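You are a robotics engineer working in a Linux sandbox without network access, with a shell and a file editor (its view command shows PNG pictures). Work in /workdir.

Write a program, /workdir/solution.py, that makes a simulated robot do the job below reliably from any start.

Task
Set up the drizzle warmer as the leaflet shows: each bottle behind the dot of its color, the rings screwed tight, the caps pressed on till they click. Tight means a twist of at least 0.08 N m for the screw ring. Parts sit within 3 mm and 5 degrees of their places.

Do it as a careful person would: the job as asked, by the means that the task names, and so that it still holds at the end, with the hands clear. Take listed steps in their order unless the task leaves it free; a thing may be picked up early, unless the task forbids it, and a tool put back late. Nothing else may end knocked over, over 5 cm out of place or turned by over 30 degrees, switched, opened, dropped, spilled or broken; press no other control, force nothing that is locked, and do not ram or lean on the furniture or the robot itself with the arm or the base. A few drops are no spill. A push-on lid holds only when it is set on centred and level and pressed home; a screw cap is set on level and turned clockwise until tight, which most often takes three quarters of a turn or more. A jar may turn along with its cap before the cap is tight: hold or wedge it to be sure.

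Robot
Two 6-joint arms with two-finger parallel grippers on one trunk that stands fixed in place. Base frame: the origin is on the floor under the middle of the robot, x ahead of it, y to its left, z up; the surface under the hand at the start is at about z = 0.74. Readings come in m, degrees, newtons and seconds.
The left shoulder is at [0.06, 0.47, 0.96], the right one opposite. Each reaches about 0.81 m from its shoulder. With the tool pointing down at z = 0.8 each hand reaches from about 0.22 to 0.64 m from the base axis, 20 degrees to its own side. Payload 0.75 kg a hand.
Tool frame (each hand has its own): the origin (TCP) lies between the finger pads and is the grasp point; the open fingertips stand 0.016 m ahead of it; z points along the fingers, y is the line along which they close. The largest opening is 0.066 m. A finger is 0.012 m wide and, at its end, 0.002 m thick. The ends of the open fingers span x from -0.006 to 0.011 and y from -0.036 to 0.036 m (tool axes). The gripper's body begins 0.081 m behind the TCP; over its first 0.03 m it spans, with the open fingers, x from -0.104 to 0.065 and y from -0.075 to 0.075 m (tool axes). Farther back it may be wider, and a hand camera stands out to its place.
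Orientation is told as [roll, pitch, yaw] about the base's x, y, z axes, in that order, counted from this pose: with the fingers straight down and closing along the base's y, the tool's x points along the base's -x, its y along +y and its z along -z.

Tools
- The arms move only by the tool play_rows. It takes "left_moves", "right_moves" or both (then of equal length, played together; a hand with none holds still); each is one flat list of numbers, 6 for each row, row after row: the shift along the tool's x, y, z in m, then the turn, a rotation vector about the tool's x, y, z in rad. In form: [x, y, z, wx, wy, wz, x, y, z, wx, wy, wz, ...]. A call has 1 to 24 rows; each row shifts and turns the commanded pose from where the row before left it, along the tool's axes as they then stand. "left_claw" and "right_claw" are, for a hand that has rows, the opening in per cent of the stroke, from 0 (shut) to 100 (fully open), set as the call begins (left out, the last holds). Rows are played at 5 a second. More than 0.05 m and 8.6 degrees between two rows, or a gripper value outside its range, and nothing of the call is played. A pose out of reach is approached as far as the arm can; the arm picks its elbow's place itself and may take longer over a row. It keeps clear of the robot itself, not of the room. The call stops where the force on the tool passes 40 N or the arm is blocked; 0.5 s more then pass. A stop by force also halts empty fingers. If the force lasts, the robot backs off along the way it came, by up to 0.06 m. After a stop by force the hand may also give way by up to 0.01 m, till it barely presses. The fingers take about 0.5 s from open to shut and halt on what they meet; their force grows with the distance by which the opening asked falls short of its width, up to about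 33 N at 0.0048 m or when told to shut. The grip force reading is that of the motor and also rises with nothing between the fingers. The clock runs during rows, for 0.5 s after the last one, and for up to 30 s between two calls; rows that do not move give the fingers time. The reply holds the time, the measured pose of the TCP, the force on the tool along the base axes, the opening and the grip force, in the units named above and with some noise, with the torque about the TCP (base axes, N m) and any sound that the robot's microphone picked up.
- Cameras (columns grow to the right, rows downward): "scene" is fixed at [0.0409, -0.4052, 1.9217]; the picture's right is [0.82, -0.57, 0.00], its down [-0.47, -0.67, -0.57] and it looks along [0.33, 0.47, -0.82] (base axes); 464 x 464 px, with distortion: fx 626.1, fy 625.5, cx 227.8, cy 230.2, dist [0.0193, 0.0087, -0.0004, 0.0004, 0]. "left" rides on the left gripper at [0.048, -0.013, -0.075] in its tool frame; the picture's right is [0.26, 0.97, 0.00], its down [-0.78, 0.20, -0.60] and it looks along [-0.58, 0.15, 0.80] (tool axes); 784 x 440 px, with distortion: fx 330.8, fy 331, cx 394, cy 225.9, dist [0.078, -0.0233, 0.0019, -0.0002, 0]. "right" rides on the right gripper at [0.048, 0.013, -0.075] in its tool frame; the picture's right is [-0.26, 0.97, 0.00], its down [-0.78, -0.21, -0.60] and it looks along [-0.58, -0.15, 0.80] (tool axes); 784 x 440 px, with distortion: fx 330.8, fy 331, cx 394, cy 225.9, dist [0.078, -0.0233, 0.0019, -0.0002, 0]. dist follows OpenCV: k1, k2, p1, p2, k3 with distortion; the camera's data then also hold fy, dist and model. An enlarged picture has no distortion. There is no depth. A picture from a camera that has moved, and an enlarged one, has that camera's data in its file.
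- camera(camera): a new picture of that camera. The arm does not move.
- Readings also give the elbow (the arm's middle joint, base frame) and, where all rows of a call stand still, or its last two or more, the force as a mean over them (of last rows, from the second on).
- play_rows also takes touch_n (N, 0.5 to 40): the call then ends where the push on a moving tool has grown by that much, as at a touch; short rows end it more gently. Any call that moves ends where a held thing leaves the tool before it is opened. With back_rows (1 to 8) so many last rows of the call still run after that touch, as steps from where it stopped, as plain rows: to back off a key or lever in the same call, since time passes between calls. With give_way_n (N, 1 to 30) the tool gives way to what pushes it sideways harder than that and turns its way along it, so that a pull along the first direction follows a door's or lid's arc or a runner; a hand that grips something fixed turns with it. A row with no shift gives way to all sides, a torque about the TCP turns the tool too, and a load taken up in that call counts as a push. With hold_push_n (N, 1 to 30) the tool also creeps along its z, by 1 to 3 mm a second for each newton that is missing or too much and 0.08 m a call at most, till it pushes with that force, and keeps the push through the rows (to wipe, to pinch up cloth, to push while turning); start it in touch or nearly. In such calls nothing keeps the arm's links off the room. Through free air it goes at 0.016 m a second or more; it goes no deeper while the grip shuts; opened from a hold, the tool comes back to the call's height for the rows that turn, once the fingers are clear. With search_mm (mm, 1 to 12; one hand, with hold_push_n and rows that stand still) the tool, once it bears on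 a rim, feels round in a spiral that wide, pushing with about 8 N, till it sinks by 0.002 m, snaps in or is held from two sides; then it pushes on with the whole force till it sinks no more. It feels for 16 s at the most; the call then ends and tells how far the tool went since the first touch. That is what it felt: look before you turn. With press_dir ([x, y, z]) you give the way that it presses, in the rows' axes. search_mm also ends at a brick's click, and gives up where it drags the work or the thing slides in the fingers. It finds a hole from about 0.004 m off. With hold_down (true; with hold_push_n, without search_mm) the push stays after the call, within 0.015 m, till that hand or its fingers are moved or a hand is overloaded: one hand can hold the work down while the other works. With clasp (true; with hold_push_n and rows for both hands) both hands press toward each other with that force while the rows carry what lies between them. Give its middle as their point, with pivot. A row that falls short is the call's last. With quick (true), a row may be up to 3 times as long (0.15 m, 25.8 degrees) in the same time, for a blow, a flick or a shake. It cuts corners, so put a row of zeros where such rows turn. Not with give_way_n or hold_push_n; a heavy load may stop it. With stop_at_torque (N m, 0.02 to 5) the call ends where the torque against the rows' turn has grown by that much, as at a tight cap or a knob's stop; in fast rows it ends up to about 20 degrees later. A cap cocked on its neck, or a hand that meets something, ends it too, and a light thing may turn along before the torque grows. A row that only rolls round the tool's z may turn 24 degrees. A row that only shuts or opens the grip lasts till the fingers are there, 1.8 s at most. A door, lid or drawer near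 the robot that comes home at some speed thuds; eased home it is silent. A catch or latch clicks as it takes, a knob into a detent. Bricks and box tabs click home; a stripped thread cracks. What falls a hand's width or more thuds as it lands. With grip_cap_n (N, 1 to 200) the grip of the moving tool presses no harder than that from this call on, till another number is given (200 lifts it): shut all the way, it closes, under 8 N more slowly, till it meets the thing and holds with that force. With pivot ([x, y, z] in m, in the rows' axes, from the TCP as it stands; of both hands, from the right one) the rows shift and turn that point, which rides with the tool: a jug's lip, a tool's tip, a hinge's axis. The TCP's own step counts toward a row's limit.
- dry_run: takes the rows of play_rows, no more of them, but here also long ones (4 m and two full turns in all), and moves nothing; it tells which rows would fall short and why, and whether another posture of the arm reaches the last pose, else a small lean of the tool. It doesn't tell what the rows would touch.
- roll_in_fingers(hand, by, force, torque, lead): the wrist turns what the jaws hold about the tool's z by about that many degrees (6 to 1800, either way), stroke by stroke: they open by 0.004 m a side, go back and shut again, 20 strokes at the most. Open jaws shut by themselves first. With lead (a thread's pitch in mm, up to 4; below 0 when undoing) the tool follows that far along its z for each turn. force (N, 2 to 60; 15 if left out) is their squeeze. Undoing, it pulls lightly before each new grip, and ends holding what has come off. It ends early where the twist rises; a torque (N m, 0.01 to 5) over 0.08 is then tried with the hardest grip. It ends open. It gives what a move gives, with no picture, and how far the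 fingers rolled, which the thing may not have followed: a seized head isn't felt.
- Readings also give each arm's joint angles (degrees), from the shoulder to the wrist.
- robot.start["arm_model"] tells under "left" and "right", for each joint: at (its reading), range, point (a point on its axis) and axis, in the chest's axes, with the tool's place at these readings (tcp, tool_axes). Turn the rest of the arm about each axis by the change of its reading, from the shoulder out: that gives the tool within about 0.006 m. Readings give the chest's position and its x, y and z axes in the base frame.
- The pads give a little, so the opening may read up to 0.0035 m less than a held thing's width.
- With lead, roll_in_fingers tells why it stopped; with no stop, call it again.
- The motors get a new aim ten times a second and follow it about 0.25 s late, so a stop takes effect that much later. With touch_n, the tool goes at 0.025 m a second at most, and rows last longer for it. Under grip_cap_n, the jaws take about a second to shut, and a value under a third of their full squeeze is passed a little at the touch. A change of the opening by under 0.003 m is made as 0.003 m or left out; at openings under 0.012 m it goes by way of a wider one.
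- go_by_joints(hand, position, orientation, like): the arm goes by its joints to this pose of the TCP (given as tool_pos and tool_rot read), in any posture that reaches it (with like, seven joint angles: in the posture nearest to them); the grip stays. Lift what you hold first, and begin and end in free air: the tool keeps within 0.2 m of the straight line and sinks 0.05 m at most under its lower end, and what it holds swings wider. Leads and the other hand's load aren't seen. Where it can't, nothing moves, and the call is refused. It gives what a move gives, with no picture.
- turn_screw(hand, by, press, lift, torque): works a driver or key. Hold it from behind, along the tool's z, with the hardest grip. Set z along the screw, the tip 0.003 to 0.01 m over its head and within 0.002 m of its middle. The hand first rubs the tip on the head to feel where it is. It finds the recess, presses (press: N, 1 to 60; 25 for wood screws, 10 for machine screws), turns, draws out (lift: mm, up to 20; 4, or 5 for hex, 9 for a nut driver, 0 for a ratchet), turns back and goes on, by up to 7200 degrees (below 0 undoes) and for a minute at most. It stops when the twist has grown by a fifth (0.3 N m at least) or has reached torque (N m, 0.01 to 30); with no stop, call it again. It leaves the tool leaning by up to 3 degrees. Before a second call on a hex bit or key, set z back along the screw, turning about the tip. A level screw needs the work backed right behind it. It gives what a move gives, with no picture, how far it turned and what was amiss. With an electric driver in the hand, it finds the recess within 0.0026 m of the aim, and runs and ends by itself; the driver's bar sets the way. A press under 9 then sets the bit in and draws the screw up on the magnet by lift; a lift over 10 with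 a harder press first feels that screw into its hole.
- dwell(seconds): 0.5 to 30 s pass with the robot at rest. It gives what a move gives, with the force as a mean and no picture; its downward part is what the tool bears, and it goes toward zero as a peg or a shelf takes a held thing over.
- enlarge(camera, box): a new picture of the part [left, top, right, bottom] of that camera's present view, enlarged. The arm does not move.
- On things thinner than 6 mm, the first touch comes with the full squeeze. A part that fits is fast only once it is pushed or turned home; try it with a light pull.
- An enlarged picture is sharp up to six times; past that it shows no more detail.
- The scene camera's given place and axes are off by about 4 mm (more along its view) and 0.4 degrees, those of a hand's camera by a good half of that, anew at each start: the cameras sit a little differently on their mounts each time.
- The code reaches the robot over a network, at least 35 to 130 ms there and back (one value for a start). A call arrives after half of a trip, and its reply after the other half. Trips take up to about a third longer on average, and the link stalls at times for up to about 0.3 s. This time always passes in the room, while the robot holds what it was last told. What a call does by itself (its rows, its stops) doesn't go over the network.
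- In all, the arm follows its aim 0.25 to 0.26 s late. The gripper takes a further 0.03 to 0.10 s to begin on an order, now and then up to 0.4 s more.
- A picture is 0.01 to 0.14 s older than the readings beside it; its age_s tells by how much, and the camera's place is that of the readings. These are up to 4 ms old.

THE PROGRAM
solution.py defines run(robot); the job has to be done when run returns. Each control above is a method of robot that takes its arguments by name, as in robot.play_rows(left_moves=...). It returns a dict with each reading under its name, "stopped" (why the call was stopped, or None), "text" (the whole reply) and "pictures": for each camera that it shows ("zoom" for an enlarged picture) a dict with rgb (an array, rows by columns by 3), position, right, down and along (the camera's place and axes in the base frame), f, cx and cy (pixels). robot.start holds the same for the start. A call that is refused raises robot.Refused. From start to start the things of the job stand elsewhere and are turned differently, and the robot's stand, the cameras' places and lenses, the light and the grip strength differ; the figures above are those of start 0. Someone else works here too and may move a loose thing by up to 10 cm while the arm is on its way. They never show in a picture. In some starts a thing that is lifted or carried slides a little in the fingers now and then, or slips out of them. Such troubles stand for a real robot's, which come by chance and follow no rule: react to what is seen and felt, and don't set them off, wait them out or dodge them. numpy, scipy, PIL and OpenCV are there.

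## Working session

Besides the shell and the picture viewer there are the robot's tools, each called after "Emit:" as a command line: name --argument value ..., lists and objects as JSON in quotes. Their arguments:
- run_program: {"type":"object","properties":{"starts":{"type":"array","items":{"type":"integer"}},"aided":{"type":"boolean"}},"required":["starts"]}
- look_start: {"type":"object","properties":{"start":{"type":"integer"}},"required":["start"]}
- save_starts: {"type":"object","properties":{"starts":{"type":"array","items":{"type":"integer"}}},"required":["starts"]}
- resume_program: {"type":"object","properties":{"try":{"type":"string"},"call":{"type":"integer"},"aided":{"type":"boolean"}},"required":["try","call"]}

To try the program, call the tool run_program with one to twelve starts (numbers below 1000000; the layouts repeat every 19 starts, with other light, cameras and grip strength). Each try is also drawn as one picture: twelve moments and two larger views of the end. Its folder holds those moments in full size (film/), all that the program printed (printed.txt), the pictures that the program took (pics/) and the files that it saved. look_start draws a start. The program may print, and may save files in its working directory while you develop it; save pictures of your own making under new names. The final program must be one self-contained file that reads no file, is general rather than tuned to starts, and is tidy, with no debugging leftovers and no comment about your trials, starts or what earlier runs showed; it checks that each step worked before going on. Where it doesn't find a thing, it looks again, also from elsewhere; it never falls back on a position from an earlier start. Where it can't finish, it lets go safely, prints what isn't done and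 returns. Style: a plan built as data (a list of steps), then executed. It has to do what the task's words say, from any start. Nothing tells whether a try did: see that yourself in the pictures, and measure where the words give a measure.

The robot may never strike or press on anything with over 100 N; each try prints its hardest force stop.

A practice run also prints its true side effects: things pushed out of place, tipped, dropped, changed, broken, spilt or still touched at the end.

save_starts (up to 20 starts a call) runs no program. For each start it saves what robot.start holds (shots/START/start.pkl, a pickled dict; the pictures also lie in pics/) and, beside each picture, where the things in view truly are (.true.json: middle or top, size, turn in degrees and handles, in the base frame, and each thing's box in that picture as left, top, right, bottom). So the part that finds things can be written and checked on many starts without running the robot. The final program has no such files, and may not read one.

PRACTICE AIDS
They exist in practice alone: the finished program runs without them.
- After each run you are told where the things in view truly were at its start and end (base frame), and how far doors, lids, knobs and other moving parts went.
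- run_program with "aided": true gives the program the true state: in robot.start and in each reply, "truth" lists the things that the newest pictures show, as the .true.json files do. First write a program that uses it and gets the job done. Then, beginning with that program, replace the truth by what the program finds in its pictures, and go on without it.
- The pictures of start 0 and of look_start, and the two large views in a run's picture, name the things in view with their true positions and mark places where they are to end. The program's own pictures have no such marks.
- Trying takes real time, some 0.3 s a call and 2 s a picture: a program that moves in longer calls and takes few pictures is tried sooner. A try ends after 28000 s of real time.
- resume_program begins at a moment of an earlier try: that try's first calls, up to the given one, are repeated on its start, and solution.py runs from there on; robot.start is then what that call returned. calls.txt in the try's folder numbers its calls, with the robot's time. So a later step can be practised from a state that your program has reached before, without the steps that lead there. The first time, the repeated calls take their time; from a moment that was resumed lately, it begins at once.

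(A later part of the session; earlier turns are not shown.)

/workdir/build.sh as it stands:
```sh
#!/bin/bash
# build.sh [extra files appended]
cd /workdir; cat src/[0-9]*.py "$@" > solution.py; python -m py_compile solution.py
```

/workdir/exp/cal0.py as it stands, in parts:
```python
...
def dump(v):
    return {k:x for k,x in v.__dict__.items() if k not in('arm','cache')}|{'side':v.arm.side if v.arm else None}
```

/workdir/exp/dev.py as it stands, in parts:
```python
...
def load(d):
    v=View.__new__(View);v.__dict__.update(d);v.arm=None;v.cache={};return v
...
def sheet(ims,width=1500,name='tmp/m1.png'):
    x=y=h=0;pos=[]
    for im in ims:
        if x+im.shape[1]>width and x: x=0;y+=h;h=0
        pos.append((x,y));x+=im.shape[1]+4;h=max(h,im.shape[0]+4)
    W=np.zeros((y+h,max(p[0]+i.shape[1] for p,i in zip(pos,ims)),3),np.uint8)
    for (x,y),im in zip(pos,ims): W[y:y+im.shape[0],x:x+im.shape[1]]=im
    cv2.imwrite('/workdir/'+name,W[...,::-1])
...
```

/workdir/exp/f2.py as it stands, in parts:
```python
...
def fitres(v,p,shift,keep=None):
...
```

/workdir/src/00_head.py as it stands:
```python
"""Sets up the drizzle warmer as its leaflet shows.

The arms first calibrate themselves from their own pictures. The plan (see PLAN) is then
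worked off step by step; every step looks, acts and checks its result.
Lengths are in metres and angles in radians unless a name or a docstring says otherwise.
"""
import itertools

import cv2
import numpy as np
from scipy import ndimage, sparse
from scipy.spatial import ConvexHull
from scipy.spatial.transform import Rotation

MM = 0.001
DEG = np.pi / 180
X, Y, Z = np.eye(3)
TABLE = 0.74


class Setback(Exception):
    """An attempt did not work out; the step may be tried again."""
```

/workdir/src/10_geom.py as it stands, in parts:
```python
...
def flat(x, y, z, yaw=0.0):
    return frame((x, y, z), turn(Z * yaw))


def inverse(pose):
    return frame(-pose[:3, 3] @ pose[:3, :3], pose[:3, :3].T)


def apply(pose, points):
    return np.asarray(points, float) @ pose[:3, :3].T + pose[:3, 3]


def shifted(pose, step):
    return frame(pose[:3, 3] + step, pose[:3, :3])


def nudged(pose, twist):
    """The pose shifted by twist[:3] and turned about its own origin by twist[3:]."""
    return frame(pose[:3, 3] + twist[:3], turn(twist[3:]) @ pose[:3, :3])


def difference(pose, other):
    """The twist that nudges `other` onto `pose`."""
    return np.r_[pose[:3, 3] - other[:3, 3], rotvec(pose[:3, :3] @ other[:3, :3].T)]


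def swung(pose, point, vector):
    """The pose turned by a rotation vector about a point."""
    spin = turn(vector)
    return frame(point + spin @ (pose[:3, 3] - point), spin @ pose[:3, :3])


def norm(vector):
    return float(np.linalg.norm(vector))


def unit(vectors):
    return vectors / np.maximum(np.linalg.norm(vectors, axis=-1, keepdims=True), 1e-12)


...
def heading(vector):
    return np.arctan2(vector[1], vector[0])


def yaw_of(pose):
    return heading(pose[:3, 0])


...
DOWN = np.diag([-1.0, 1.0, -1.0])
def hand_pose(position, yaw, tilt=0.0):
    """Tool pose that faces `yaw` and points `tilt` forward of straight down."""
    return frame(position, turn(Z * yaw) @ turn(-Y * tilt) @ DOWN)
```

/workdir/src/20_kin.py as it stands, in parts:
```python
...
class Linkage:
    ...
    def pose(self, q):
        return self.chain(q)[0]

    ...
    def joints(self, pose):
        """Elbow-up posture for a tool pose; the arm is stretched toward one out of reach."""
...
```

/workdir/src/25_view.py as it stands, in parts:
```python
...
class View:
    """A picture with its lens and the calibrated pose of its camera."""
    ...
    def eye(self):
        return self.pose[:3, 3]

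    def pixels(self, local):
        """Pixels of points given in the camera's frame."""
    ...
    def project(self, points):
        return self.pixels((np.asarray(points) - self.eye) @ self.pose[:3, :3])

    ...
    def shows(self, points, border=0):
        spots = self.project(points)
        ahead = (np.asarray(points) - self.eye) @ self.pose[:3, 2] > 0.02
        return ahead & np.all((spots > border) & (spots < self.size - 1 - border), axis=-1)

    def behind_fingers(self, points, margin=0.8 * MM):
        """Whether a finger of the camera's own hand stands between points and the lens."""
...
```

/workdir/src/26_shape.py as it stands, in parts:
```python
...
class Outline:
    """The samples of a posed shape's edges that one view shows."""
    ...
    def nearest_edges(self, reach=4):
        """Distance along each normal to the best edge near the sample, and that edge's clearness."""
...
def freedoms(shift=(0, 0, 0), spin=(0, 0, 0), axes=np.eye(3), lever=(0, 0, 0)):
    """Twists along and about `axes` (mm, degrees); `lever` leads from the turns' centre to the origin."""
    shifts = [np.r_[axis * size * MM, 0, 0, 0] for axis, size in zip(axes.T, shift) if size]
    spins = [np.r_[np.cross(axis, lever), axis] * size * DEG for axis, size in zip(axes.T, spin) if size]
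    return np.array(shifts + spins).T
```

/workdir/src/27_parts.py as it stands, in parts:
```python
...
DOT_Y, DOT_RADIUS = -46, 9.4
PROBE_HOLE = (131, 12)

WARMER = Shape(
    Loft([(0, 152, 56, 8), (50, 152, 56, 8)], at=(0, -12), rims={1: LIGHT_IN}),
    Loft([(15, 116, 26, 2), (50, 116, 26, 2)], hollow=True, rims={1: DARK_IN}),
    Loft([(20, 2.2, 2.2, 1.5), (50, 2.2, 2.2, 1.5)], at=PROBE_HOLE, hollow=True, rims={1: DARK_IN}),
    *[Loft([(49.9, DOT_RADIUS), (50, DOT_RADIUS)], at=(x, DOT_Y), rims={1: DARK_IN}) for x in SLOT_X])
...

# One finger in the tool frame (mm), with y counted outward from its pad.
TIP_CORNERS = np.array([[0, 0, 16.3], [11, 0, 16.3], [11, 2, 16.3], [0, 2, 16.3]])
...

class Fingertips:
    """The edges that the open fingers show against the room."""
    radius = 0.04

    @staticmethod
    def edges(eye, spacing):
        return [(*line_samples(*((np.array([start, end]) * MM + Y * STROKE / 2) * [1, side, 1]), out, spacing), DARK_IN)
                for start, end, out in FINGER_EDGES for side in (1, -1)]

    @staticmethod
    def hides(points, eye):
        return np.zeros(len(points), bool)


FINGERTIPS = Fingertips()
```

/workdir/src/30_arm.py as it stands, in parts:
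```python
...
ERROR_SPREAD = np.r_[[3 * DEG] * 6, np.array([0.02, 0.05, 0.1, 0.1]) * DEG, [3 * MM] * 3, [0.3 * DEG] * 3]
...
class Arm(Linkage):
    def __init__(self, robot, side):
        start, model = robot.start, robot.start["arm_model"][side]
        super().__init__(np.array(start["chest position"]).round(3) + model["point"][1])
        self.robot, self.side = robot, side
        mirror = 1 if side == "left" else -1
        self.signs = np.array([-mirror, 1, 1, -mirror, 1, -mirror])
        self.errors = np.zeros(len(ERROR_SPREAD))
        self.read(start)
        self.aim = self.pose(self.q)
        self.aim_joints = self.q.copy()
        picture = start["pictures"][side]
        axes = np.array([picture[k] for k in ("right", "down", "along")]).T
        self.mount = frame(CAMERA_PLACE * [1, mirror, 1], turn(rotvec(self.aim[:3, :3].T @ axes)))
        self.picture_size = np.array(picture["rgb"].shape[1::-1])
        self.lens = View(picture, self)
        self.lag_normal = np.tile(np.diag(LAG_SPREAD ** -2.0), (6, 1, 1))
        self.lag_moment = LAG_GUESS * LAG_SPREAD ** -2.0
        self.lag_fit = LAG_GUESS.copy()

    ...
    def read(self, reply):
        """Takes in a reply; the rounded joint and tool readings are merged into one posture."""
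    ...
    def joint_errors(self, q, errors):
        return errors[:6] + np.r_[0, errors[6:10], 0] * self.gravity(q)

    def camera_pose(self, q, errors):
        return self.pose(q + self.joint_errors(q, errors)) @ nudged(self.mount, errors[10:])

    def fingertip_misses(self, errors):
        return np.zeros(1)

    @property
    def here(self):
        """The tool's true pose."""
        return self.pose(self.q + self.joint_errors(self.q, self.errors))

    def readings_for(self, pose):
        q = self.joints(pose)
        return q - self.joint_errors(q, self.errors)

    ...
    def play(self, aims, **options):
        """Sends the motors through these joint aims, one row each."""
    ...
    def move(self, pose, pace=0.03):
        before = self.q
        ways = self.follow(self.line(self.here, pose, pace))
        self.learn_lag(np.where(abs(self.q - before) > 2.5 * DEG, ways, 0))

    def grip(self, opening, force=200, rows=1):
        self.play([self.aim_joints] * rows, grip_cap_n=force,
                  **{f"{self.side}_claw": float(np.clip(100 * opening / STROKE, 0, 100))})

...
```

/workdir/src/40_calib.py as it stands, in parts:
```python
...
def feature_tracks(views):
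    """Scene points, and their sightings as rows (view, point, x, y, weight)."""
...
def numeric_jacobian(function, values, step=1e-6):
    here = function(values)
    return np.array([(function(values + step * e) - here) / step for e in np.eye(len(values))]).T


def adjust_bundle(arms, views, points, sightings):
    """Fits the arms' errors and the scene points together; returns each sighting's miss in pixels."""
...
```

```bash
cd /workdir && cat >> exp/f2.py <<'E'
for v,(t,c) in zip(vs,T):
    q=fitres(v,p,0);print(v.opening);print((((q[:,:2]-t)*q[:,2:]).sum(1)*(c>.7)).reshape(6,-1).round(1))
ims=[]
for k in ('finger66','finger20','finger8','finger0'):
  v=V[k]
  for s in (-1,1):
    c=v.project(apply(v.tool,np.array([5*MM,s*v.opening/2,.01]))).astype(int);im=(255*(v.rgb[c[1]-35:c[1]+45,c[0]-35:c[0]+35]/255.)**.5).astype(np.uint8);im=cv2.resize(im,None,fx=5,fy=5,interpolation=cv2.INTER_CUBIC)
    for sp in fitres(v,p,0)[:,:2]: cv2.circle(im,tuple((((sp-c+35+.5)*5-.5)).round().astype(int).tolist()),1,(255,0,0),-1)
    ims.append(im)
sheet(ims,1450)
E
python exp/f2.py | tail -28
```

```text
0.0659
[[-0.30 -0.20 -0.20 -0.10 -0.10 -0.10 -0.10 -0.10 -0.10 -0.10 -0.10 -0.10 -0.10  0.00]
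 [-0.20 -0.00 -0.20 -0.30 -0.10 -0.10 -0.30 -0.30 -0.10 -0.20 -0.20 -0.20 -0.20 -0.20]
 [-0.00 -0.10 -0.10 -0.00 -0.20 -0.30 -0.30 -0.20 -0.20 -0.20 -0.10 -0.10 -0.00  0.00]
 [-0.30 -0.40 -0.50 -0.50 -0.60 -0.70 -0.70 -0.70 -0.70 -0.70 -0.70 -0.70 -0.70 -0.60]
 [-1.00 -1.00 -1.10 -1.10 -1.10 -1.30 -1.40 -1.40 -1.40 -1.50 -1.60 -1.80 -1.90 -1.90]
 [ 0.50  0.50  0.60  0.70  0.80  0.60  0.60  0.80  0.90  0.90  1.00  1.00  1.10  1.00]]
0.0499
[[ 0.20  0.10  0.20  0.20  0.20  0.30  0.30  0.30  0.30  0.30  0.30  0.30  0.30  0.30]
 [ 0.30  0.30  0.20  0.20  0.40  0.30  0.20  0.20  0.40  0.30  0.20  0.40  0.50  0.50]
 [-0.10 -0.10 -0.20 -0.20 -0.10 -0.10 -0.10 -0.00 -0.10 -0.20 -0.10 -0.30 -0.40 -0.00]
 [-0.10 -0.10 -0.10 -0.20 -0.30 -0.10  0.00  0.00 -0.10 -0.10 -0.10 -0.10 -0.10 -0.10]
 [-0.30 -0.30 -0.30 -0.50 -0.40 -0.60 -0.50 -0.60 -0.60 -0.60 -0.80 -0.90 -0.90 -1.20]
 [ 0.30  0.40  0.40  0.30  0.40  0.50  0.60  0.70  0.60  0.50  0.50  0.50  0.50  0.80]]
0.0331
[[ 0.30  0.30  0.30  0.30  0.40  0.30  0.40  0.40  0.60  0.60  0.70  0.70  0.60  0.40]
 [ 0.30  0.50  0.50  0.60  0.40  0.40  0.50  0.50  0.60  0.50  0.50  0.50  0.70  0.80]
 [ 0.00 -0.00 -0.00 -0.00 -0.20 -0.10 -0.10 -0.00  0.00 -0.10 -0.00 -0.20 -0.10 -0.10]
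 [ 0.10  0.10  0.10  0.20  0.20  0.20  0.10  0.10  0.10  0.10  0.00  0.00  0.10  0.10]
 [-0.00  0.10 -0.20 -0.10 -0.10 -0.30 -0.10 -0.30 -0.20 -0.20 -0.40 -0.50 -0.40 -0.60]
 [ 0.00  0.10  0.20  0.20  0.30  0.10 -0.10 -0.50 -0.20  0.20  0.10  0.50  0.40  0.20]]
0.0199
[[ 1.00  1.00  1.00  0.00  0.00 -2.40 -2.00 -1.70 -1.40 -1.00 -0.60 -0.30  0.00  0.40]
 [-1.70  1.00  0.90  1.30  1.30  1.20  1.20  1.10  1.30  1.20  1.30  1.40  1.50  1.60]
 [-0.30 -0.20 -0.10 -0.20 -0.10 -0.20 -0.20 -0.30 -0.30 -0.20 -0.40 -0.30 -0.40 -0.40]
 [ 0.00  0.00  0.00  0.00 -0.00 -0.00  0.00  0.00  0.00  0.00  0.00  0.00  0.00  0.00]
 [ 0.80  0.70  0.90  0.60  0.60  0.70  0.80  0.70  0.70  0.80  0.60  0.60  0.60  0.50]
 [-0.50 -0.60 -0.50 -0.20 -0.20 -0.10 -0.20 -0.20 -0.30 -0.30 -0.40 -0.50 -0.50 -0.50]]
```

View /workdir/tmp/m1.png

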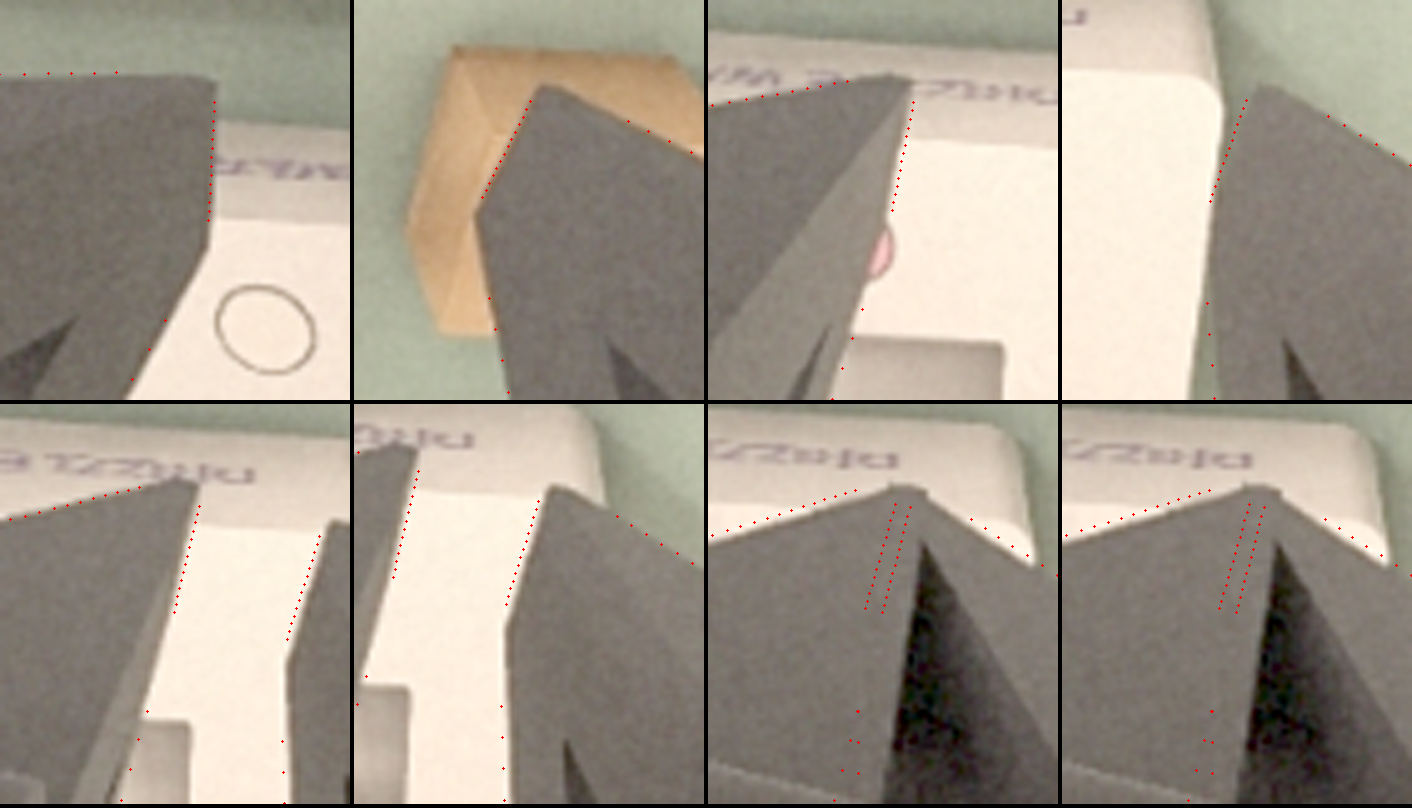

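```bash
cd /workdir && cat > exp/f3.py <<'E'
exec(open('/workdir/exp/dev.py').read())
from scipy.optimize import least_squares
L=pickle.load(open('runs/008_start0/log.pkl','rb'));V={k:load(d) for k,d in L.items() if isinstance(d,dict)}
class Rb: pass
groups=[]
for n in range(19):
    r=Rb();r.start=pickle.load(open(f'shots/{n}/start.pkl','rb'))
    for s in('left','right'):
        a=Arm(r,s);groups.append([a.lens])
        if n==0 and s=='left': M0=a.mount
vs=[V['finger%d'%o] for o in(66,50,33,20,8)]
print('BA mount',difference(inverse(vs[0].tool)@vs[0].pose,M0)/np.r_[[MM]*3,[DEG]*3])
for v in vs: v.pose=v.tool@M0
groups[0]+=vs
def lines(p):
    a,b=p[0:3],p[3:6];a2=p[6:9]
    return [(a,b,Z),(b,b+np.r_[p[9:11],-1]*40,-X),(a2,a2+np.r_[p[11:13],-1]*28,X)]
def samp(v,p,tw):
    out=[];T=v.tool@nudged(np.eye(4),tw)
    for s in(1,-1):
        for a,b,o in lines(p):
            a_,b_=((np.array([a,b])*MM+Y*v.opening/2)*[1,s,1]);P=a_+np.linspace(.15,.85,10)[:,None]*(b_-a_)
            W=apply(T,P);sp=v.project(W);al=unit(v.project(W+1e-4*T[:3,:3]@unit(b_-a_))-sp);nn=np.c_[-al[:,1],al[:,0]]
            sg=np.sign(((v.project(W+1e-4*T[:3,:3]@o)-sp)*nn).sum(1));out.append(np.c_[sp,nn*sg[:,None]])
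    return np.vstack(out)
p=np.array([9.44,-0.41,14.61,-0.35,-0.57,14.21,9.24,1.69,14.08,-0.36,0.10,0.21,0.40])
FINGER_EDGES[:]=[(list(a),list(b),o) for a,b,o in lines(p)]
U=np.r_[[MM]*3,[DEG]*3];tw=[]
for g in groups:
    v=g[0];f=Fit(FINGERTIPS,v.tool,[v],freedoms((3,3,3),(0,0,0),v.tool[:3,:3]));tw.append(np.r_[(inverse(v.tool)@f.pose)[:3,3]/MM,0,0,0]);print(round(f.support,2),end=' ')
tw=np.array(tw);print(tw.mean(0),tw.std(0))
SP=np.array([2.5,2.5,2.5,.25,.25,.25]);p0=p.copy()
for it in range(5):
    Js=[];rs=[];N=13+6*len(groups)
    for i,g in enumerate(groups):
        for v in g:
            o=Outline.__new__(Outline);q=samp(v,p,tw[i]*U);o.view=v;o.spots=q[:,:2];o.normals=q[:,2:];o.cues=np.full(len(q),DARK_IN)
            gap,c=o.nearest_edges(3);w=(c>.7)/np.sqrt(1+(gap/(1.5 if it<2 else .4))**2)/.5
            J=numeric_jacobian(lambda x:(samp(v,x[:13],x[13:]*U)[:,:2]*q[:,2:]).sum(1),np.r_[p,tw[i]],1e-4)
            K=np.zeros((len(q),N));K[:,:13]=J[:,:13];K[:,13+6*i:19+6*i]=J[:,13:];Js.append(K*w[:,None]);rs.append(gap*w)
            if it==4 and i==0: print(v.opening,(gap*(c>.7)).reshape(6,-1).mean(1))
    J=np.vstack(Js);r=np.concatenate(rs);pr=np.r_[[1/3]*9,[5]*4,np.tile(1/SP,len(groups))]
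    x=np.linalg.solve(J.T@J+np.diag(pr**2),J.T@r-pr**2*np.r_[p-p0,tw.ravel()]);p=p+x[:13];tw+=x[13:].reshape(-1,6);print(p,np.median(abs(r[r!=0]))*.5)
print(tw.mean(0),tw.std(0),tw[:2]);print(tw[::2].mean(0),tw[1::2].mean(0))
for l in lines(p):print(l)
E
python exp/f3.py
```

```text
BA mount [-1.74  1.88 -2.09 -0.09  0.22 -0.00]
0.97 0.88 0.97 0.97 0.92 1.0 0.78 0.96 0.98 0.96 0.98 0.99 0.88 0.81 0.95 1.0 0.98 0.94 0.98 0.97 0.93 0.98 0.98 0.97 0.94 0.97 0.96 0.96 0.97 0.99 0.87 0.97 0.99 0.97 0.99 0.8 0.91 0.97 [ 0.06  0.08  1.13  0.00  0.00  0.00] [ 2.07  1.51  1.83  0.00  0.00  0.00]
[ 9.37 -0.06 16.36 -0.77 -0.22 16.06  9.23  2.80 14.52 -0.36  0.10  0.21  0.41] 0.21361323545229466
[ 9.38 -0.03 16.44 -0.83 -0.19 16.15  9.19  2.89 14.56 -0.36  0.10  0.21  0.41] 0.07415429967133556
[ 9.39 -0.01 16.49 -0.86 -0.17 16.19  9.19  2.89 14.56 -0.36  0.10  0.21  0.41] 0.07131121004927586
[ 9.38 -0.01 16.50 -0.87 -0.16 16.20  9.19  2.89 14.56 -0.36  0.10  0.21  0.41] 0.06649629896227452
0.0659 [ 0.01 -0.02  0.05  0.06  0.02  0.19]
0.0659 [-0.03 -0.02  0.07  0.02  0.02  0.09]
0.0499 [-0.05 -0.17 -0.00 -0.03 -0.10  0.05]
0.0331 [ 0.18  0.01 -0.13  0.23  0.15  0.02]
0.0199 [ 0.80 -0.10 -0.03  0.00 -0.32  0.10]
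0.0082 [ 0.25 -0.07 -0.26  0.00 -0.27 -0.20]
[ 9.38 -0.00 16.51 -0.87 -0.16 16.20  9.19  2.89 14.56 -0.36  0.10  0.21  0.41] 0.06526702025495641
[-0.01  0.07  0.08  0.02 -0.00 -0.02] [ 2.10  1.43  1.85  0.10  0.12  0.15] [[ 1.15 -1.76  1.43  0.07 -0.30 -0.17]
 [-1.14  2.09  0.19 -0.02 -0.20 -0.27]]
[-0.16 -0.51  0.66  0.05 -0.01  0.05] [ 0.14  0.65 -0.51 -0.01  0.01 -0.08]
(array([ 9.38, -0.00, 16.51]), array([-0.87, -0.16, 16.20]), array([ 0.00,  0.00,  1.00]))
(array([-0.87, -0.16, 16.20]), array([-15.22,   3.78, -23.80]), array([-1.00, -0.00, -0.00]))
(array([  9.19,   2.89,  14.56]), array([ 14.97,  14.44, -13.44]), array([ 1.00,  0.00,  0.00]))
```

```bash
cd /workdir && cat exp/t_cal.py && cat runs/004_start0/solution.py | tail -40 && cat runs/008_start0/calls.txt | head -20
```

```text
import sys,pickle,time
src=''.join(open('/workdir/src/'+f).read() for f in ['00_head.py','10_geom.py','20_kin.py','40_calib.py'])
exec(src)
np.set_printoptions(precision=2,suppress=True,linewidth=200,floatmode='fixed',sign=' ')
ERROR_SPREAD=np.r_[[3*DEG]*6,[.1*DEG,.2*DEG,.4*DEG,.4*DEG],[3*MM]*3,[.25*DEG]*3]
class Arm(Linkage):
    def __init__(s,h):
        sg=1 if h=='left' else -1
        super().__init__([.06,.47*sg,.96]);s.errors=np.zeros(16)
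        A=np.array([[.2549,.967,0],[-.775,.2043,-.598],[-.5783,.1524,.8014]]);A[0,0]*=sg;A[1,1]*=sg;A[2,1]*=sg
        s.mount=frame([.048,-.013*sg,-.075],Rotation.from_matrix(A.T).as_matrix())
    def camera_pose(s,q,e):
        return s.pose(q+e[:6]+np.r_[0,e[6:10],0]*s.gravity(q))@nudged(s.mount,e[10:])
    def fingertip_misses(s,e): return np.zeros(1)
class View:
    def __init__(s,arm,l,mask):
        s.arm=arm;p=l['pic'];s.rgb=p['rgb'];s.p=p;s.focal=(p['f'],p['fy']);s.mask=mask;h=l['h']
        s.joints=arm.joints(frame(l['r'][h+'_tool_pos'],Rotation.from_euler('xyz',l['r'][h+'_tool_rot'],degrees=True).as_matrix()@DOWN))
        s.pose=arm.camera_pose(s.joints,arm.errors)
    def fingers(s,margin): return s.mask
    def normalised(s,u):
        p=s.p;K=np.array([[p['f'],0,p['cx']],[0,p['fy'],p['cy']],[0,0,1]])
        return cv2.undistortPointsIter(np.array(u,float)[:,None],K,p['dist'],None,None,(3,30,1e-9))[:,0]
L=pickle.load(open('runs/004_start0/log.pkl','rb'))[1:]
masks={h:cv2.erode((np.percentile([l['pic']['rgb'].max(2) for l in L if l['h']==h],80,axis=0)>95).astype(np.uint8),np.ones((11,11)))==0 for h in('left','right')}
def cal(idx):
    A={h:Arm(h) for h in('left','right')};V=[View(A[L[i]['h']],L[i],masks[L[i]['h']]) for i in idx]
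    t=time.time();P,S=feature_tracks(V);t1=time.time();m=adjust_bundle(list(A.values()),V,P,S)
    print(len(P),len(S),np.median(m),(m<1).mean(),t1-t,time.time()-t1)
    for h,a in A.items():
        print(h,a.errors[:10]/DEG,a.errors[10:13]/MM,a.errors[13:]/DEG)
        d=np.array([difference(v.pose,a.camera_pose(v.joints,a.errors)) for v in V if v.arm is a]);print('   scatter',d[:,:3].std(0)/MM,d[:,3:].std(0)/DEG)
    return A,V,P,np.bincount(S[m<1,1].astype(int),minlength=len(P))
A,V,P,c=cal(range(len(L)))
pickle.dump(({h:a.errors for h,a in A.items()},[v.pose for v in V],P,c),open('tmp/cal0.pkl','wb'))
rng=np.random.default_rng(0)
for k in range(4):
    B,_,_,_=cal(list(rng.choice(44,10,replace=False))+list(44+rng.choice(24,8,replace=False)))
    for h in A:
        d=np.array([difference(A[h].camera_pose(v.joints,B[h].errors),A[h].camera_pose(v.joints,A[h].errors)) for v in V if v.arm is A[h]]);print('  vs full',d[:,:3].mean(0)/MM,d[:,:3].std(0)/MM,np.sqrt((d[:,3:]**2).mean(0))/DEG)
    def go(s,p,R,step=.04,ang=7,hold=1,**kw):
        p=np.array(p,float)
        q0=ik(s.h,s.p,s.R);q1=ik(s.h,p,R)
        n=int(max(1,np.ceil(np.linalg.norm(p-s.p)/step),np.ceil(np.degrees(Rot.from_matrix(s.R.T@R).magnitude())/ang)))
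        rv=Rot.from_matrix(s.R.T@R).as_rotvec()
        rows=[];pp,RR=s.p,s.R
        for i in range(1,n+1):
            pi=s.p+(p-s.p)*i/n;Ri=s.R@Rot.from_rotvec(rv*i/n).as_matrix()
            rows.append(list(RR.T@(pi-pp))+list(rv/n));pp,RR=pi,Ri
        rows+=[[0]*6]*hold
        for i in range(0,len(rows),24):
            s.r=s.robot.play_rows(**{s.h+'_moves':[float(x) for r in rows[i:i+24] for x in r]},**kw)
            if s.r['stopped']: print('STOP',s.r['stopped']);break
        s.p,s.R=p,R
        return s.r
def run(robot):
    A={h:Arm(robot,h) for h in SH}
    log=[]
    rng=np.random.default_rng(0)
    def snap(h):
        r=robot.camera(camera=h)
        log.append(dict(h=h,cmd=(A[h].p,A[h].R),r={k:v for k,v in A[h].r.items() if k not in('pictures','truth')},pic=r['pictures'][h],truth=r.get('truth')))
    pk={'left':np.array([.25,.62,1.05]),'right':np.array([.25,-.45,1.05])}
    for h in A: A[h].go(pk[h],ori(h,pk[h]))
    r=robot.camera(camera='scene');log.append(dict(h='scene',pic=r['pictures']['scene'],truth=r.get('truth')))
    for h,N in (('left',44),('right',24)):
        k=0
        while k<N:
            if h=='left': p=np.array([rng.uniform(.28,.53),rng.uniform(.0,.5),rng.uniform(.92,1.05)])
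            else: p=np.array([rng.uniform(.28,.53),rng.uniform(-.15,.15),rng.uniform(.90,1.05)])
            if k%4==3:
                p=A[h].p+rng.normal(size=3)*.008;R=A[h].R@Rot.from_rotvec(rng.normal(size=3)*.03).as_matrix()
            else:
                az=np.arctan2(p[1]-SH[h][1],p[0]-SH[h][0]);az2=np.arctan2(.28-p[1],.72-p[0])
                R=ori(h,p,rng.choice([0,0,rng.uniform(-10,40)]),np.degrees(az2-az)+rng.uniform(-25,25),rng.choice([0,rng.uniform(-15,15)]))
            q=ik(h,p,R)
            if q is None or q[1]>D(62) or q[2]<D(32) or not D(15)<q[4]<D(120): continue
            A[h].go(p,R,hold=2);snap(h);k+=1
        A[h].go(pk[h],ori(h,pk[h]))
    pickle.dump(log,open('log.pkl','wb'))
1 3.4 s play_rows
2 5.3 s play_rows
3 6.7 s play_rows
4 6.8 s camera
5 8.3 s play_rows
6 8.4 s camera
7 10.0 s play_rows
8 10.0 s camera
9 11.4 s play_rows
10 11.4 s camera
11 13.0 s play_rows
12 13.1 s camera
13 14.6 s play_rows
14 14.7 s camera
15 16.5 s play_rows
16 17.9 s play_rows
17 20.3 s play_rows
18 21.4 s play_rows
19 21.5 s enlarge
20 22.7 s play_rows
```

```bash
cd /workdir && python - <<'E'
import re
p='src/27_parts.py';s=open(p).read()
a=s.index('# One finger in the tool frame');b=s.index('class Fingertips')
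s=s[:a]+'''# One finger in the tool frame (mm), with y counted outward from its tip.
FINGER_PIECES = [np.array([[-0.9, 0, 16.3], [9.4, 0, 16.5], [9.4, 2, 16.5], [-0.9, 2, 16.3],
                           [-24, 6.3, -48], [20.3, 5.4, -38], [20.3, 24.4, -38], [-24, 30, -48]]),
                 np.array([(x, y, z) for x, z in ((15, -37), (26, -45), (28, -51), (25, -57), (20, -71),
                                                  (-31, -71), (-30, -50)) for y in (6, 30)])]
FINGER_PLANES = [ConvexHull(piece * MM).equations for piece in FINGER_PIECES]
FINGER_EDGES = [([9.38, 0, 16.51], [-0.87, -0.16, 16.2], Z),
                ([-0.87, -0.16, 16.2], [-15.22, 3.78, -23.8], -X),
                ([9.19, 2.89, 14.56], [14.97, 14.44, -13.44], X)]


'''+s[b:]
s=s.replace('PROBE_HOLE = (131, 12)','PROBE_HOLE = (134, 0)')
open(p,'w').write(s)
p='src/30_arm.py';s=open(p).read()
s=s.replace('''    def fingertip_misses(self, errors):
        return np.zeros(1)
''','''    def sight_fingers(self, view):
        """Notes where the edges of the open fingers show; this pins the camera to the tool."""
        fit = Fit(FINGERTIPS, view.tool, [view], freedoms((3, 3, 3), (0.2, 0.2, 0.2), view.tool[:3, :3]))
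        if fit.support > 0.6:
            outline = fit.outlines[0]
            gaps, clear = outline.nearest_edges(2)
            weights = (clear > 0.7) * (abs(gaps) < 0.8) / (0.1 * np.sqrt(len(gaps)))
            self.finger_sights.append((apply(inverse(fit.pose), outline.points), outline.normals * weights[:, None],
                                       outline.spots + gaps[:, None] * outline.normals))

    def fingertip_misses(self, errors):
        into_camera = inverse(nudged(self.mount, errors[10:]))
        return np.concatenate([[0]] + [((self.lens.pixels(apply(into_camera, points)) - spots) * normals).sum(1)
                                       for points, normals, spots in self.finger_sights])
''').replace("        self.errors = np.zeros(len(ERROR_SPREAD))\n","        self.errors, self.finger_sights = np.zeros(len(ERROR_SPREAD)), []\n")
open(p,'w').write(s)
E
cat > exp/t_cal2.py <<'E'
exec(open('/workdir/exp/dev.py').read())
import time
class Rb: pass
r=Rb();r.start=pickle.load(open('shots/0/start.pkl','rb'))
L=pickle.load(open('runs/004_start0/log.pkl','rb'))[1:]
def cal(idx,tips=True):
    A={h:Arm(r,h) for h in('left','right')};V=[]
    for i in idx:
        l=L[i];a=A[l['h']];a.read(l['r']);V.append(View(l['pic'],a))
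    if tips:
      for h,a in A.items():
        for v in [v for v in V if v.arm is a][:3]: a.sight_fingers(v)
    t=time.time();P,S=feature_tracks(V);t1=time.time();m=adjust_bundle(list(A.values()),V,P,S)
    print(len(P),len(S),np.median(m),(m<1).mean(),t1-t,time.time()-t1)
    for h,a in A.items():
        print(h,a.errors[:10]/DEG,a.errors[10:13]/MM,a.errors[13:]/DEG,np.std(a.fingertip_misses(a.errors)),len(a.finger_sights))
        d=np.array([difference(v.pose,a.camera_pose(v.joints,a.errors)) for v in V if v.arm is a]);print('   scatter',d[:,:3].std(0)/MM,d[:,3:].std(0)/DEG)
    return A,V
A,V=cal(range(len(L)))
f=Fit(WARMER,flat(.545,.28,.74,-90*DEG),[v for v in V if v.arm.side=='left'][::3],freedoms((3,3,3),(1,1,2)));print(f.pose[:3,3]/MM,f.pose[:3,2]/DEG,f.support)
f=Fit(WARMER,flat(.545,.28,.74,-90*DEG),[v for v in V if v.arm.side=='right'][::2],freedoms((3,3,3),(1,1,2)));print(f.pose[:3,3]/MM,f.pose[:3,2]/DEG,f.support)
print({h:a.errors.round(6).tolist() for h,a in A.items()})
pickle.dump([{k:x for k,x in v.__dict__.items() if k not in('arm','cache')}|{'side':v.arm.side} for v in V],open('tmp/views68.pkl','wb'))
rng=np.random.default_rng(0)
for k in range(3):
    B,_=cal(list(rng.choice(44,10,replace=False))+list(44+rng.choice(24,8,replace=False)))
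    for h in A:
        d=np.array([difference(A[h].camera_pose(v.joints,B[h].errors),A[h].camera_pose(v.joints,A[h].errors)) for v in V if v.arm is A[h]]);print('  vs full',d[:,:3].mean(0)/MM,d[:,:3].std(0)/MM,np.sqrt((d[:,3:]**2).mean(0))/DEG)
E
python exp/t_cal2.py
```

```text
1081 6916 0.18989080166417205 0.8335743204164257 55.77270293235779 10.087893724441528
left [-0.97  0.20  0.41  2.69 -0.74  0.27  0.00 -0.02 -0.01 -0.01] [-1.36  1.72 -1.71] [-0.10  0.21  0.16] 0.1261773742509718 3
   scatter [ 0.08  0.05  0.07] [ 0.03  0.02  0.03]
right [-0.45  0.14  0.26  1.26 -0.26  1.28  0.00 -0.01  0.02  0.02] [ 0.71 -1.73 -0.53] [ 0.07  0.32  0.29] 0.08675085349546158 3
   scatter [ 0.07  0.07  0.07] [ 0.03  0.03  0.03]
[ 546.11  280.52  736.51] [  0.28   0.13  57.29] 0.9335576369672343
[ 546.09  279.83  736.73] [ 0.27 -0.05 57.30] 0.9485786501817113
{'left': [-0.016961, 0.003451, 0.007203, 0.046913, -0.012996, 0.004723, 2e-05, -0.000401, -9.5e-05, -0.000134, -0.001355, 0.001717, -0.001708, -0.00182, 0.003684, 0.002755], 'right': [-0.007838, 0.002425, 0.004474, 0.021936, -0.004607, 0.022302, 3.3e-05, -0.000146, 0.000277, 0.000333, 0.000714, -0.001732, -0.000531, 0.001263, 0.005515, 0.005022]}
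498 2279 0.1575251107841059 0.8955682316805617 7.869889259338379 2.855666399002075
left [-0.95  0.27  0.40  2.74 -0.75  0.24 -0.00 -0.03  0.01  0.03] [-1.37  1.70 -1.71] [-0.10  0.22  0.15] 0.1344902808439502 3
   scatter [ 0.07  0.04  0.06] [ 0.02  0.03  0.02]
right [-0.50  0.17  0.15  1.32 -0.17  1.18  0.00 -0.01 -0.00 -0.01] [ 0.69 -1.70 -0.59] [ 0.08  0.34  0.30] 0.11128397994326941 3
   scatter [ 0.05  0.06  0.05] [ 0.02  0.02  0.02]
  vs full [ 0.35  0.09 -0.16] [ 0.05  0.09  0.06] [ 0.04  0.02  0.05]
  vs full [ 0.34 -0.10  0.31] [ 0.05  0.10  0.03] [ 0.02  0.06  0.03]
531 2522 0.1490890924110414 0.8949246629659001 5.015992879867554 2.8227291107177734
left [-1.04  0.31  0.19  2.73 -0.72  0.23 -0.00 -0.01  0.03  0.02] [-1.31  1.77 -1.73] [-0.07  0.18  0.17] 0.1278851883475917 3
   scatter [ 0.06  0.06  0.05] [ 0.02  0.02  0.01]
right [-0.50  0.06  0.39  1.17 -0.29  1.27  0.00 -0.01  0.00 -0.03] [ 0.75 -1.73 -0.49] [ 0.07  0.29  0.29] 0.11980252216937357 3
   scatter [ 0.06  0.05  0.02] [ 0.01  0.01  0.03]
  vs full [ 0.26 -0.47  0.17] [ 0.26  0.13  0.05] [ 0.02  0.07  0.05]
  vs full [ 0.24 -0.70  0.04] [ 0.13  0.08  0.11] [ 0.04  0.08  0.04]
555 2666 0.14584773423699868 0.9276069017254314 5.981121301651001 2.674330472946167
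left [-0.95  0.18  0.37  2.67 -0.73  0.32  0.00 -0.02  0.01 -0.02] [-1.36  1.69 -1.74] [-0.11  0.22  0.15] 0.11171217184832145 3
   scatter [ 0.08  0.05  0.05] [ 0.02  0.02  0.02]
right [-0.46  0.26  0.14  1.25 -0.21  1.30 -0.00 -0.00 -0.00  0.00] [ 0.74 -1.78 -0.56] [ 0.04  0.31  0.27] 0.11280074324672427 3
   scatter [ 0.03  0.03  0.05] [ 0.01  0.02  0.01]
  vs full [ 0.06  0.08  0.10] [ 0.03  0.03  0.03] [ 0.01  0.02  0.01]
  vs full [ 0.23  0.08 -0.01] [ 0.05  0.08  0.03] [ 0.01  0.02  0.01]
```

```bash
cd /workdir && cat > exp/t3.py <<'E'
exec(open('/workdir/exp/dev.py').read())
V=[load(d) for d in pickle.load(open('tmp/views68.pkl','rb'))]
def t(n,shape,x,y,yaw=None):
  for side in('left','right'):
    p=flat(x,y,.738,(yaw or 0)*DEG);vs=[v for v in V if v.side==side and v.shows(p[None,:3,3],20)[0] and not v.behind_fingers(p[None,:3,3])[0]]
    vs=sorted(vs,key=lambda v:norm(v.eye-p[:3,3]))[:14]
    if len(vs)<3: continue
    f=Fit(shape,p,vs,freedoms((3,3,3),(1,1,2) if yaw and shape is not BOTTLE else (0,0,2) if yaw else (0,0,0)));print(n,side,len(vs),f.pose[:3,3]/MM,f.pose[:2,2]/DEG,round(yaw_of(f.pose)/DEG,2),round(f.support,2),np.sqrt(np.diag(f.covariance))[:3]/MM)
t('liner',LINER,.406,.298,91);t('cover',COVER,.308,.291,-91);t('ring',RING,.393,.077);t('ring',RING,.389,.142);t('cap',CAP,.414,-.004);t('cap',CAP,.295,-.022);t('noz',NOZZLE,.581,-.103);t('noz',NOZZLE,.366,-.089);t('noz',NOZZLE,.311,.139);t('noz',NOZZLE,.634,.34)
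t('b',BOTTLE,.397,.503,-53);t('b',BOTTLE,.438,.562,-93)
E
python exp/t3.py; python - <<'E'
import pickle
for n in range(19):
    s=pickle.load(open(f'/workdir/shots/{n}/start.pkl','rb'));print(n,s['chest position'],s['chest axes'],s['arm_model']['left']['point'][1])
E
```

```text
liner left 14 [ 405.59  299.30  737.05] [-0.07  0.09] 91.08 0.4 [ 0.47  0.32  0.28]
liner right 10 [ 405.81  298.12  737.54] [-0.08  0.03] 91.08 0.5 [ 0.73  1.18  0.85]
cover left 10 [ 306.88  292.16  737.52] [ 0.17  0.04] -90.84 0.79 [ 0.15  0.18  0.27]
ring left 3 [ 391.27   77.66  737.74] [ 0.00  0.00] 0.0 0.8 [ 0.17  0.19  0.30]
ring right 14 [ 392.02   77.45  736.99] [ 0.00  0.00] 0.0 0.81 [ 0.19  0.27  0.42]
ring left 5 [ 387.87  142.81  737.59] [ 0.00  0.00] 0.0 0.82 [ 0.15  0.21  0.27]
ring right 14 [ 388.57  142.68  737.04] [ 0.00  0.00] 0.0 0.84 [ 0.19  0.37  0.43]
cap right 14 [413.17  -3.83 737.11] [ 0.00  0.00] 0.0 0.68 [ 0.22  0.24  0.51]
cap right 6 [293.79 -21.43 737.55] [ 0.00  0.00] 0.0 0.65 [ 0.14  0.18  0.55]
noz left 5 [ 579.73 -103.26  736.61] [ 0.00  0.00] 0.0 0.7 [ 0.43  0.43  0.43]
noz right 14 [ 580.04 -103.03  736.72] [ 0.00  0.00] 0.0 0.81 [ 0.41  0.13  0.44]
noz right 10 [365.53 -88.77 736.84] [ 0.00  0.00] 0.0 0.81 [ 0.15  0.14  0.40]
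noz right 8 [ 310.49  138.62  738.26] [ 0.00  0.00] 0.0 0.77 [ 0.14  0.44  0.52]
noz left 14 [ 633.98  340.92  736.14] [ 0.00  0.00] 0.0 0.74 [ 0.32  0.19  0.46]
noz right 14 [ 633.65  340.13  737.14] [ 0.00  0.00] 0.0 0.44 [ 1.21  1.49  1.01]
b left 14 [ 398.19  504.71  736.93] [ 0.00  0.00] -53.11 0.6 [ 0.20  0.24  0.43]
b right 9 [ 397.05  505.53  736.85] [ 0.00  0.00] -53.08 0.6 [ 0.35  1.47  0.68]
b left 13 [ 438.27  562.64  737.00] [ 0.00  0.00] -93.29 0.52 [ 0.28  0.42  0.45]
b right 4 [ 436.76  563.86  738.07] [ 0.00  0.00] -93.28 0.54 [ 0.46  1.74  0.84]
0 [-0.0, 0.0001, 0.9601] [[1.0, 0.0, 0.0], [0.0, 1.0, 0.0], [0.0, 0.0, 1.0]] [0.06, 0.47, 0.0]
1 [-0.0, 0.0, 0.9598] [[1.0, -0.0002, 0.0], [0.0002, 1.0, 0.0], [0.0, 0.0, 1.0]] [0.06, 0.47, 0.0]
2 [0.0, -0.0002, 0.96] [[1.0, -0.0002, 0.0], [0.0002, 1.0, 0.0], [0.0, 0.0, 1.0]] [0.06, 0.47, 0.0]
3 [-0.0001, -0.0001, 0.9601] [[1.0, 0.0, 0.0], [0.0, 1.0, 0.0], [0.0, 0.0, 1.0]] [0.06, 0.47, 0.0]
4 [-0.0002, 0.0001, 0.9598] [[1.0, -0.0002, 0.0], [0.0002, 1.0, 0.0], [0.0, 0.0, 1.0]] [0.06, 0.47, 0.0]
5 [0.0001, -0.0002, 0.9599] [[1.0, -0.0002, 0.0], [0.0002, 1.0, 0.0], [0.0, 0.0, 1.0]] [0.06, 0.47, 0.0]
6 [0.0001, -0.0002, 0.96] [[1.0, -0.0002, 0.0], [0.0002, 1.0, 0.0], [0.0, 0.0, 1.0]] [0.06, 0.47, 0.0]
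7 [0.0, 0.0, 0.9601] [[1.0, -0.0002, 0.0], [0.0002, 1.0, 0.0], [0.0, 0.0, 1.0]] [0.06, 0.47, 0.0]
8 [0.0001, 0.0, 0.9599] [[1.0, -0.0002, 0.0], [0.0002, 1.0, 0.0], [0.0, 0.0, 1.0]] [0.06, 0.47, 0.0]
9 [-0.0001, 0.0, 0.96] [[1.0, -0.0002, 0.0], [0.0002, 1.0, 0.0], [0.0, 0.0, 1.0]] [0.06, 0.47, 0.0]
10 [-0.0002, -0.0001, 0.9599] [[1.0, -0.0002, 0.0], [0.0002, 1.0, 0.0], [0.0, 0.0, 1.0]] [0.06, 0.47, 0.0]
11 [-0.0001, 0.0001, 0.96] [[1.0, 0.0, 0.0], [0.0, 1.0, 0.0], [0.0, 0.0, 1.0]] [0.06, 0.47, 0.0]
12 [-0.0001, -0.0001, 0.96] [[1.0, -0.0002, 0.0], [0.0002, 1.0, 0.0], [0.0, 0.0, 1.0]] [0.06, 0.47, 0.0]
13 [0.0, -0.0, 0.96] [[1.0, -0.0002, 0.0], [0.0002, 1.0, 0.0], [0.0, 0.0, 1.0]] [0.06, 0.47, 0.0]
14 [-0.0, 0.0001, 0.9602] [[1.0, 0.0, 0.0], [0.0, 1.0, 0.0], [0.0, 0.0, 1.0]] [0.06, 0.47, 0.0]
15 [-0.0001, -0.0001, 0.96] [[1.0, -0.0002, 0.0], [0.0002, 1.0, 0.0], [0.0, 0.0, 1.0]] [0.06, 0.47, 0.0]
16 [-0.0001, 0.0002, 0.96] [[1.0, 0.0, 0.0], [0.0, 1.0, 0.0], [0.0, 0.0, 1.0]] [0.06, 0.47, 0.0]
17 [0.0001, -0.0001, 0.9599] [[1.0, 0.0, 0.0], [0.0, 1.0, 0.0], [0.0, 0.0, 1.0]] [0.06, 0.47, 0.0]
18 [0.0, -0.0, 0.9599] [[1.0, -0.0002, 0.0], [0.0002, 1.0, 0.0], [0.0, 0.0, 1.0]] [0.06, 0.47, 0.0]
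```

```bash
cd /workdir && python - <<'E'
p='src/30_arm.py';s=open(p).read()
s=s.replace("self.errors, self.finger_sights = np.zeros(len(ERROR_SPREAD)), []\n","self.errors, self.stand, self.finger_sights = np.zeros(len(ERROR_SPREAD)), np.eye(4), []\n")
s=s.replace("        return self.pose(q + self.joint_errors(q, errors)) @ nudged","        return self.stand @ self.pose(q + self.joint_errors(q, errors)) @ nudged")
s=s.replace("        return self.pose(self.q + self.joint_errors(self.q, self.errors))","        return self.stand @ self.pose(self.q + self.joint_errors(self.q, self.errors))")
s=s.replace("        q = self.joints(pose)\n        return q - self.joint_errors","        q = self.joints(inverse(self.stand) @ pose)\n        return q - self.joint_errors")
open(p,'w').write(s)
E
cat > exp/cal0.py <<'E'
import pickle
np.set_printoptions(precision=2,suppress=True,linewidth=200)
CAL0={'left': [-0.016961, 0.003451, 0.007203, 0.046913, -0.012996, 0.004723, 2e-05, -0.000401, -9.5e-05, -0.000134, -0.001355, 0.001717, -0.001708, -0.00182, 0.003684, 0.002755], 'right': [-0.007838, 0.002425, 0.004474, 0.021936, -0.004607, 0.022302, 3.3e-05, -0.000146, 0.000277, 0.000333, 0.000714, -0.001732, -0.000531, 0.001263, 0.005515, 0.005022]}
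STAND0=shifted(swung(np.eye(4),np.array([.546,.28,.7366]),np.array([.06,-.24,0])*DEG),Z*.0034)
def setup(robot):
    A=[Arm(robot,s) for s in ('left','right')]
    for a in A: a.errors=np.array(CAL0[a.side]);a.stand=STAND0
    return A
def radial(a,p,tilt=0,spin=0):
    return hand_pose(p,heading(np.array(p)-a.shoulder)+spin*DEG,tilt*DEG)
def dump(v):
    return {k:x for k,x in v.__dict__.items() if k not in('arm','cache')}|{'side':v.arm.side if v.arm else None}
def tru(reply,*names):
    for t in reply.get('truth',[]):
        if any(n in t['name'] for n in names): print('   ',t['name'],t['centre'],t['yaw'],t['tilt'],{k:v for k,v in t.items() if k not in('name','centre','yaw','tilt','size','foot_top_z','box')})
U6=np.r_[[MM]*3,[DEG]*3]
E
cat > exp/x_mot.py <<'E'
def run(robot):
    L,R=setup(robot)
    def sync(a,q):
        P=a.pose(q);like=np.insert(q*a.signs/DEG,2,0)
        r=robot.go_by_joints(hand=a.side,position=P[:3,3].tolist(),orientation=Rotation.from_matrix(P[:3,:3]@DOWN).as_euler('xyz',degrees=True).tolist(),like=like.tolist())
        a.read(r);a.aim=P;a.aim_joints=q.copy();print('SYNC',r['text'][:400],'lag',(q-a.q)/DEG,r['clock'])
    def bias(a):
        q0=a.q.copy();out=[]
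        for s in(1,-1,1,-1):
            a.play([q0-s*3*DEG]*3+[q0-s*k*DEG for k in(2,1,.4,.1,0)]);out.append((a.aim_joints-a.q)/DEG)
        print('bias',np.mean(out,0),'fric',(out[0]-out[1]+out[2]-out[3])/4)
    print(robot.dry_run(left_moves=[0.]*6)['text'])
    print(robot.dry_run(left_moves=[-1.,0,0,0,0,0]))
    bias(L);sync(L,L.q);bias(L)
    sync(L,L.readings_for(radial(L,[.4,.4,1.0])));bias(L)
    sync(L,L.q+np.array([1,1,1,0,0,1])*.3*DEG);bias(L)
    L.move(radial(L,[.25,.3,1.0]));L.grip(0,rows=3)
    bias(R);sync(R,R.q);bias(R)
    R.move(radial(R,[.3,-.12,1.0]));R.grip(0,rows=3)
    P=radial(R,[.3,-.12,.74+.0165+.006]);R.move(P);print('above',difference(R.here,P)/U6)
    for d in (3,6,8,10,12,15,18,22,26,30):
        R.play([R.readings_for(shifted(P,-Z*d*MM))]*3);print(d-6,difference(R.here,P)/U6+[0,0,6,0,0,0],R.reply['right_wrist_force'],(R.aim_joints-R.q)/DEG)
    R.move(shifted(P,Z*.02));R.move(P)
    r=robot.play_rows(right_moves=[0,0,.004,0,0,0]*6,touch_n=3);R.read(r);print(r['text'],difference(R.here,P)/U6)
    r=robot.play_rows(right_moves=[0,0,0,0,0,0]*3);R.read(r);print(r['text'],difference(R.here,P)/U6)
    r=robot.play_rows(right_moves=[0,0,-.004,0,0,0]*3+[0]*6);R.read(r);print(r['text'],difference(R.here,P)/U6)
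    sync(R,R.readings_for(shifted(P,Z*.02)));R.move(P);print(difference(R.here,P)/U6)
    r=robot.play_rows(right_moves=[0,0,0,0,0,0]*10,hold_push_n=10);R.read(r);print(r['text'],difference(R.here,P)/U6)
    r=robot.play_rows(right_moves=[0,0,0,0,0,0]*3);R.read(r);print(r['text'],difference(R.here,P)/U6)
    r=robot.play_rows(right_moves=[0,0,-.004,0,0,0]*3+[0]*6);R.read(r);print(r['text'],difference(R.here,P)/U6)
    sync(R,R.readings_for(shifted(P,Z*.02)));R.move(P);print(difference(R.here,P)/U6)
E
./build.sh exp/cal0.py exp/x_mot.py
```

```text
(no output)
```

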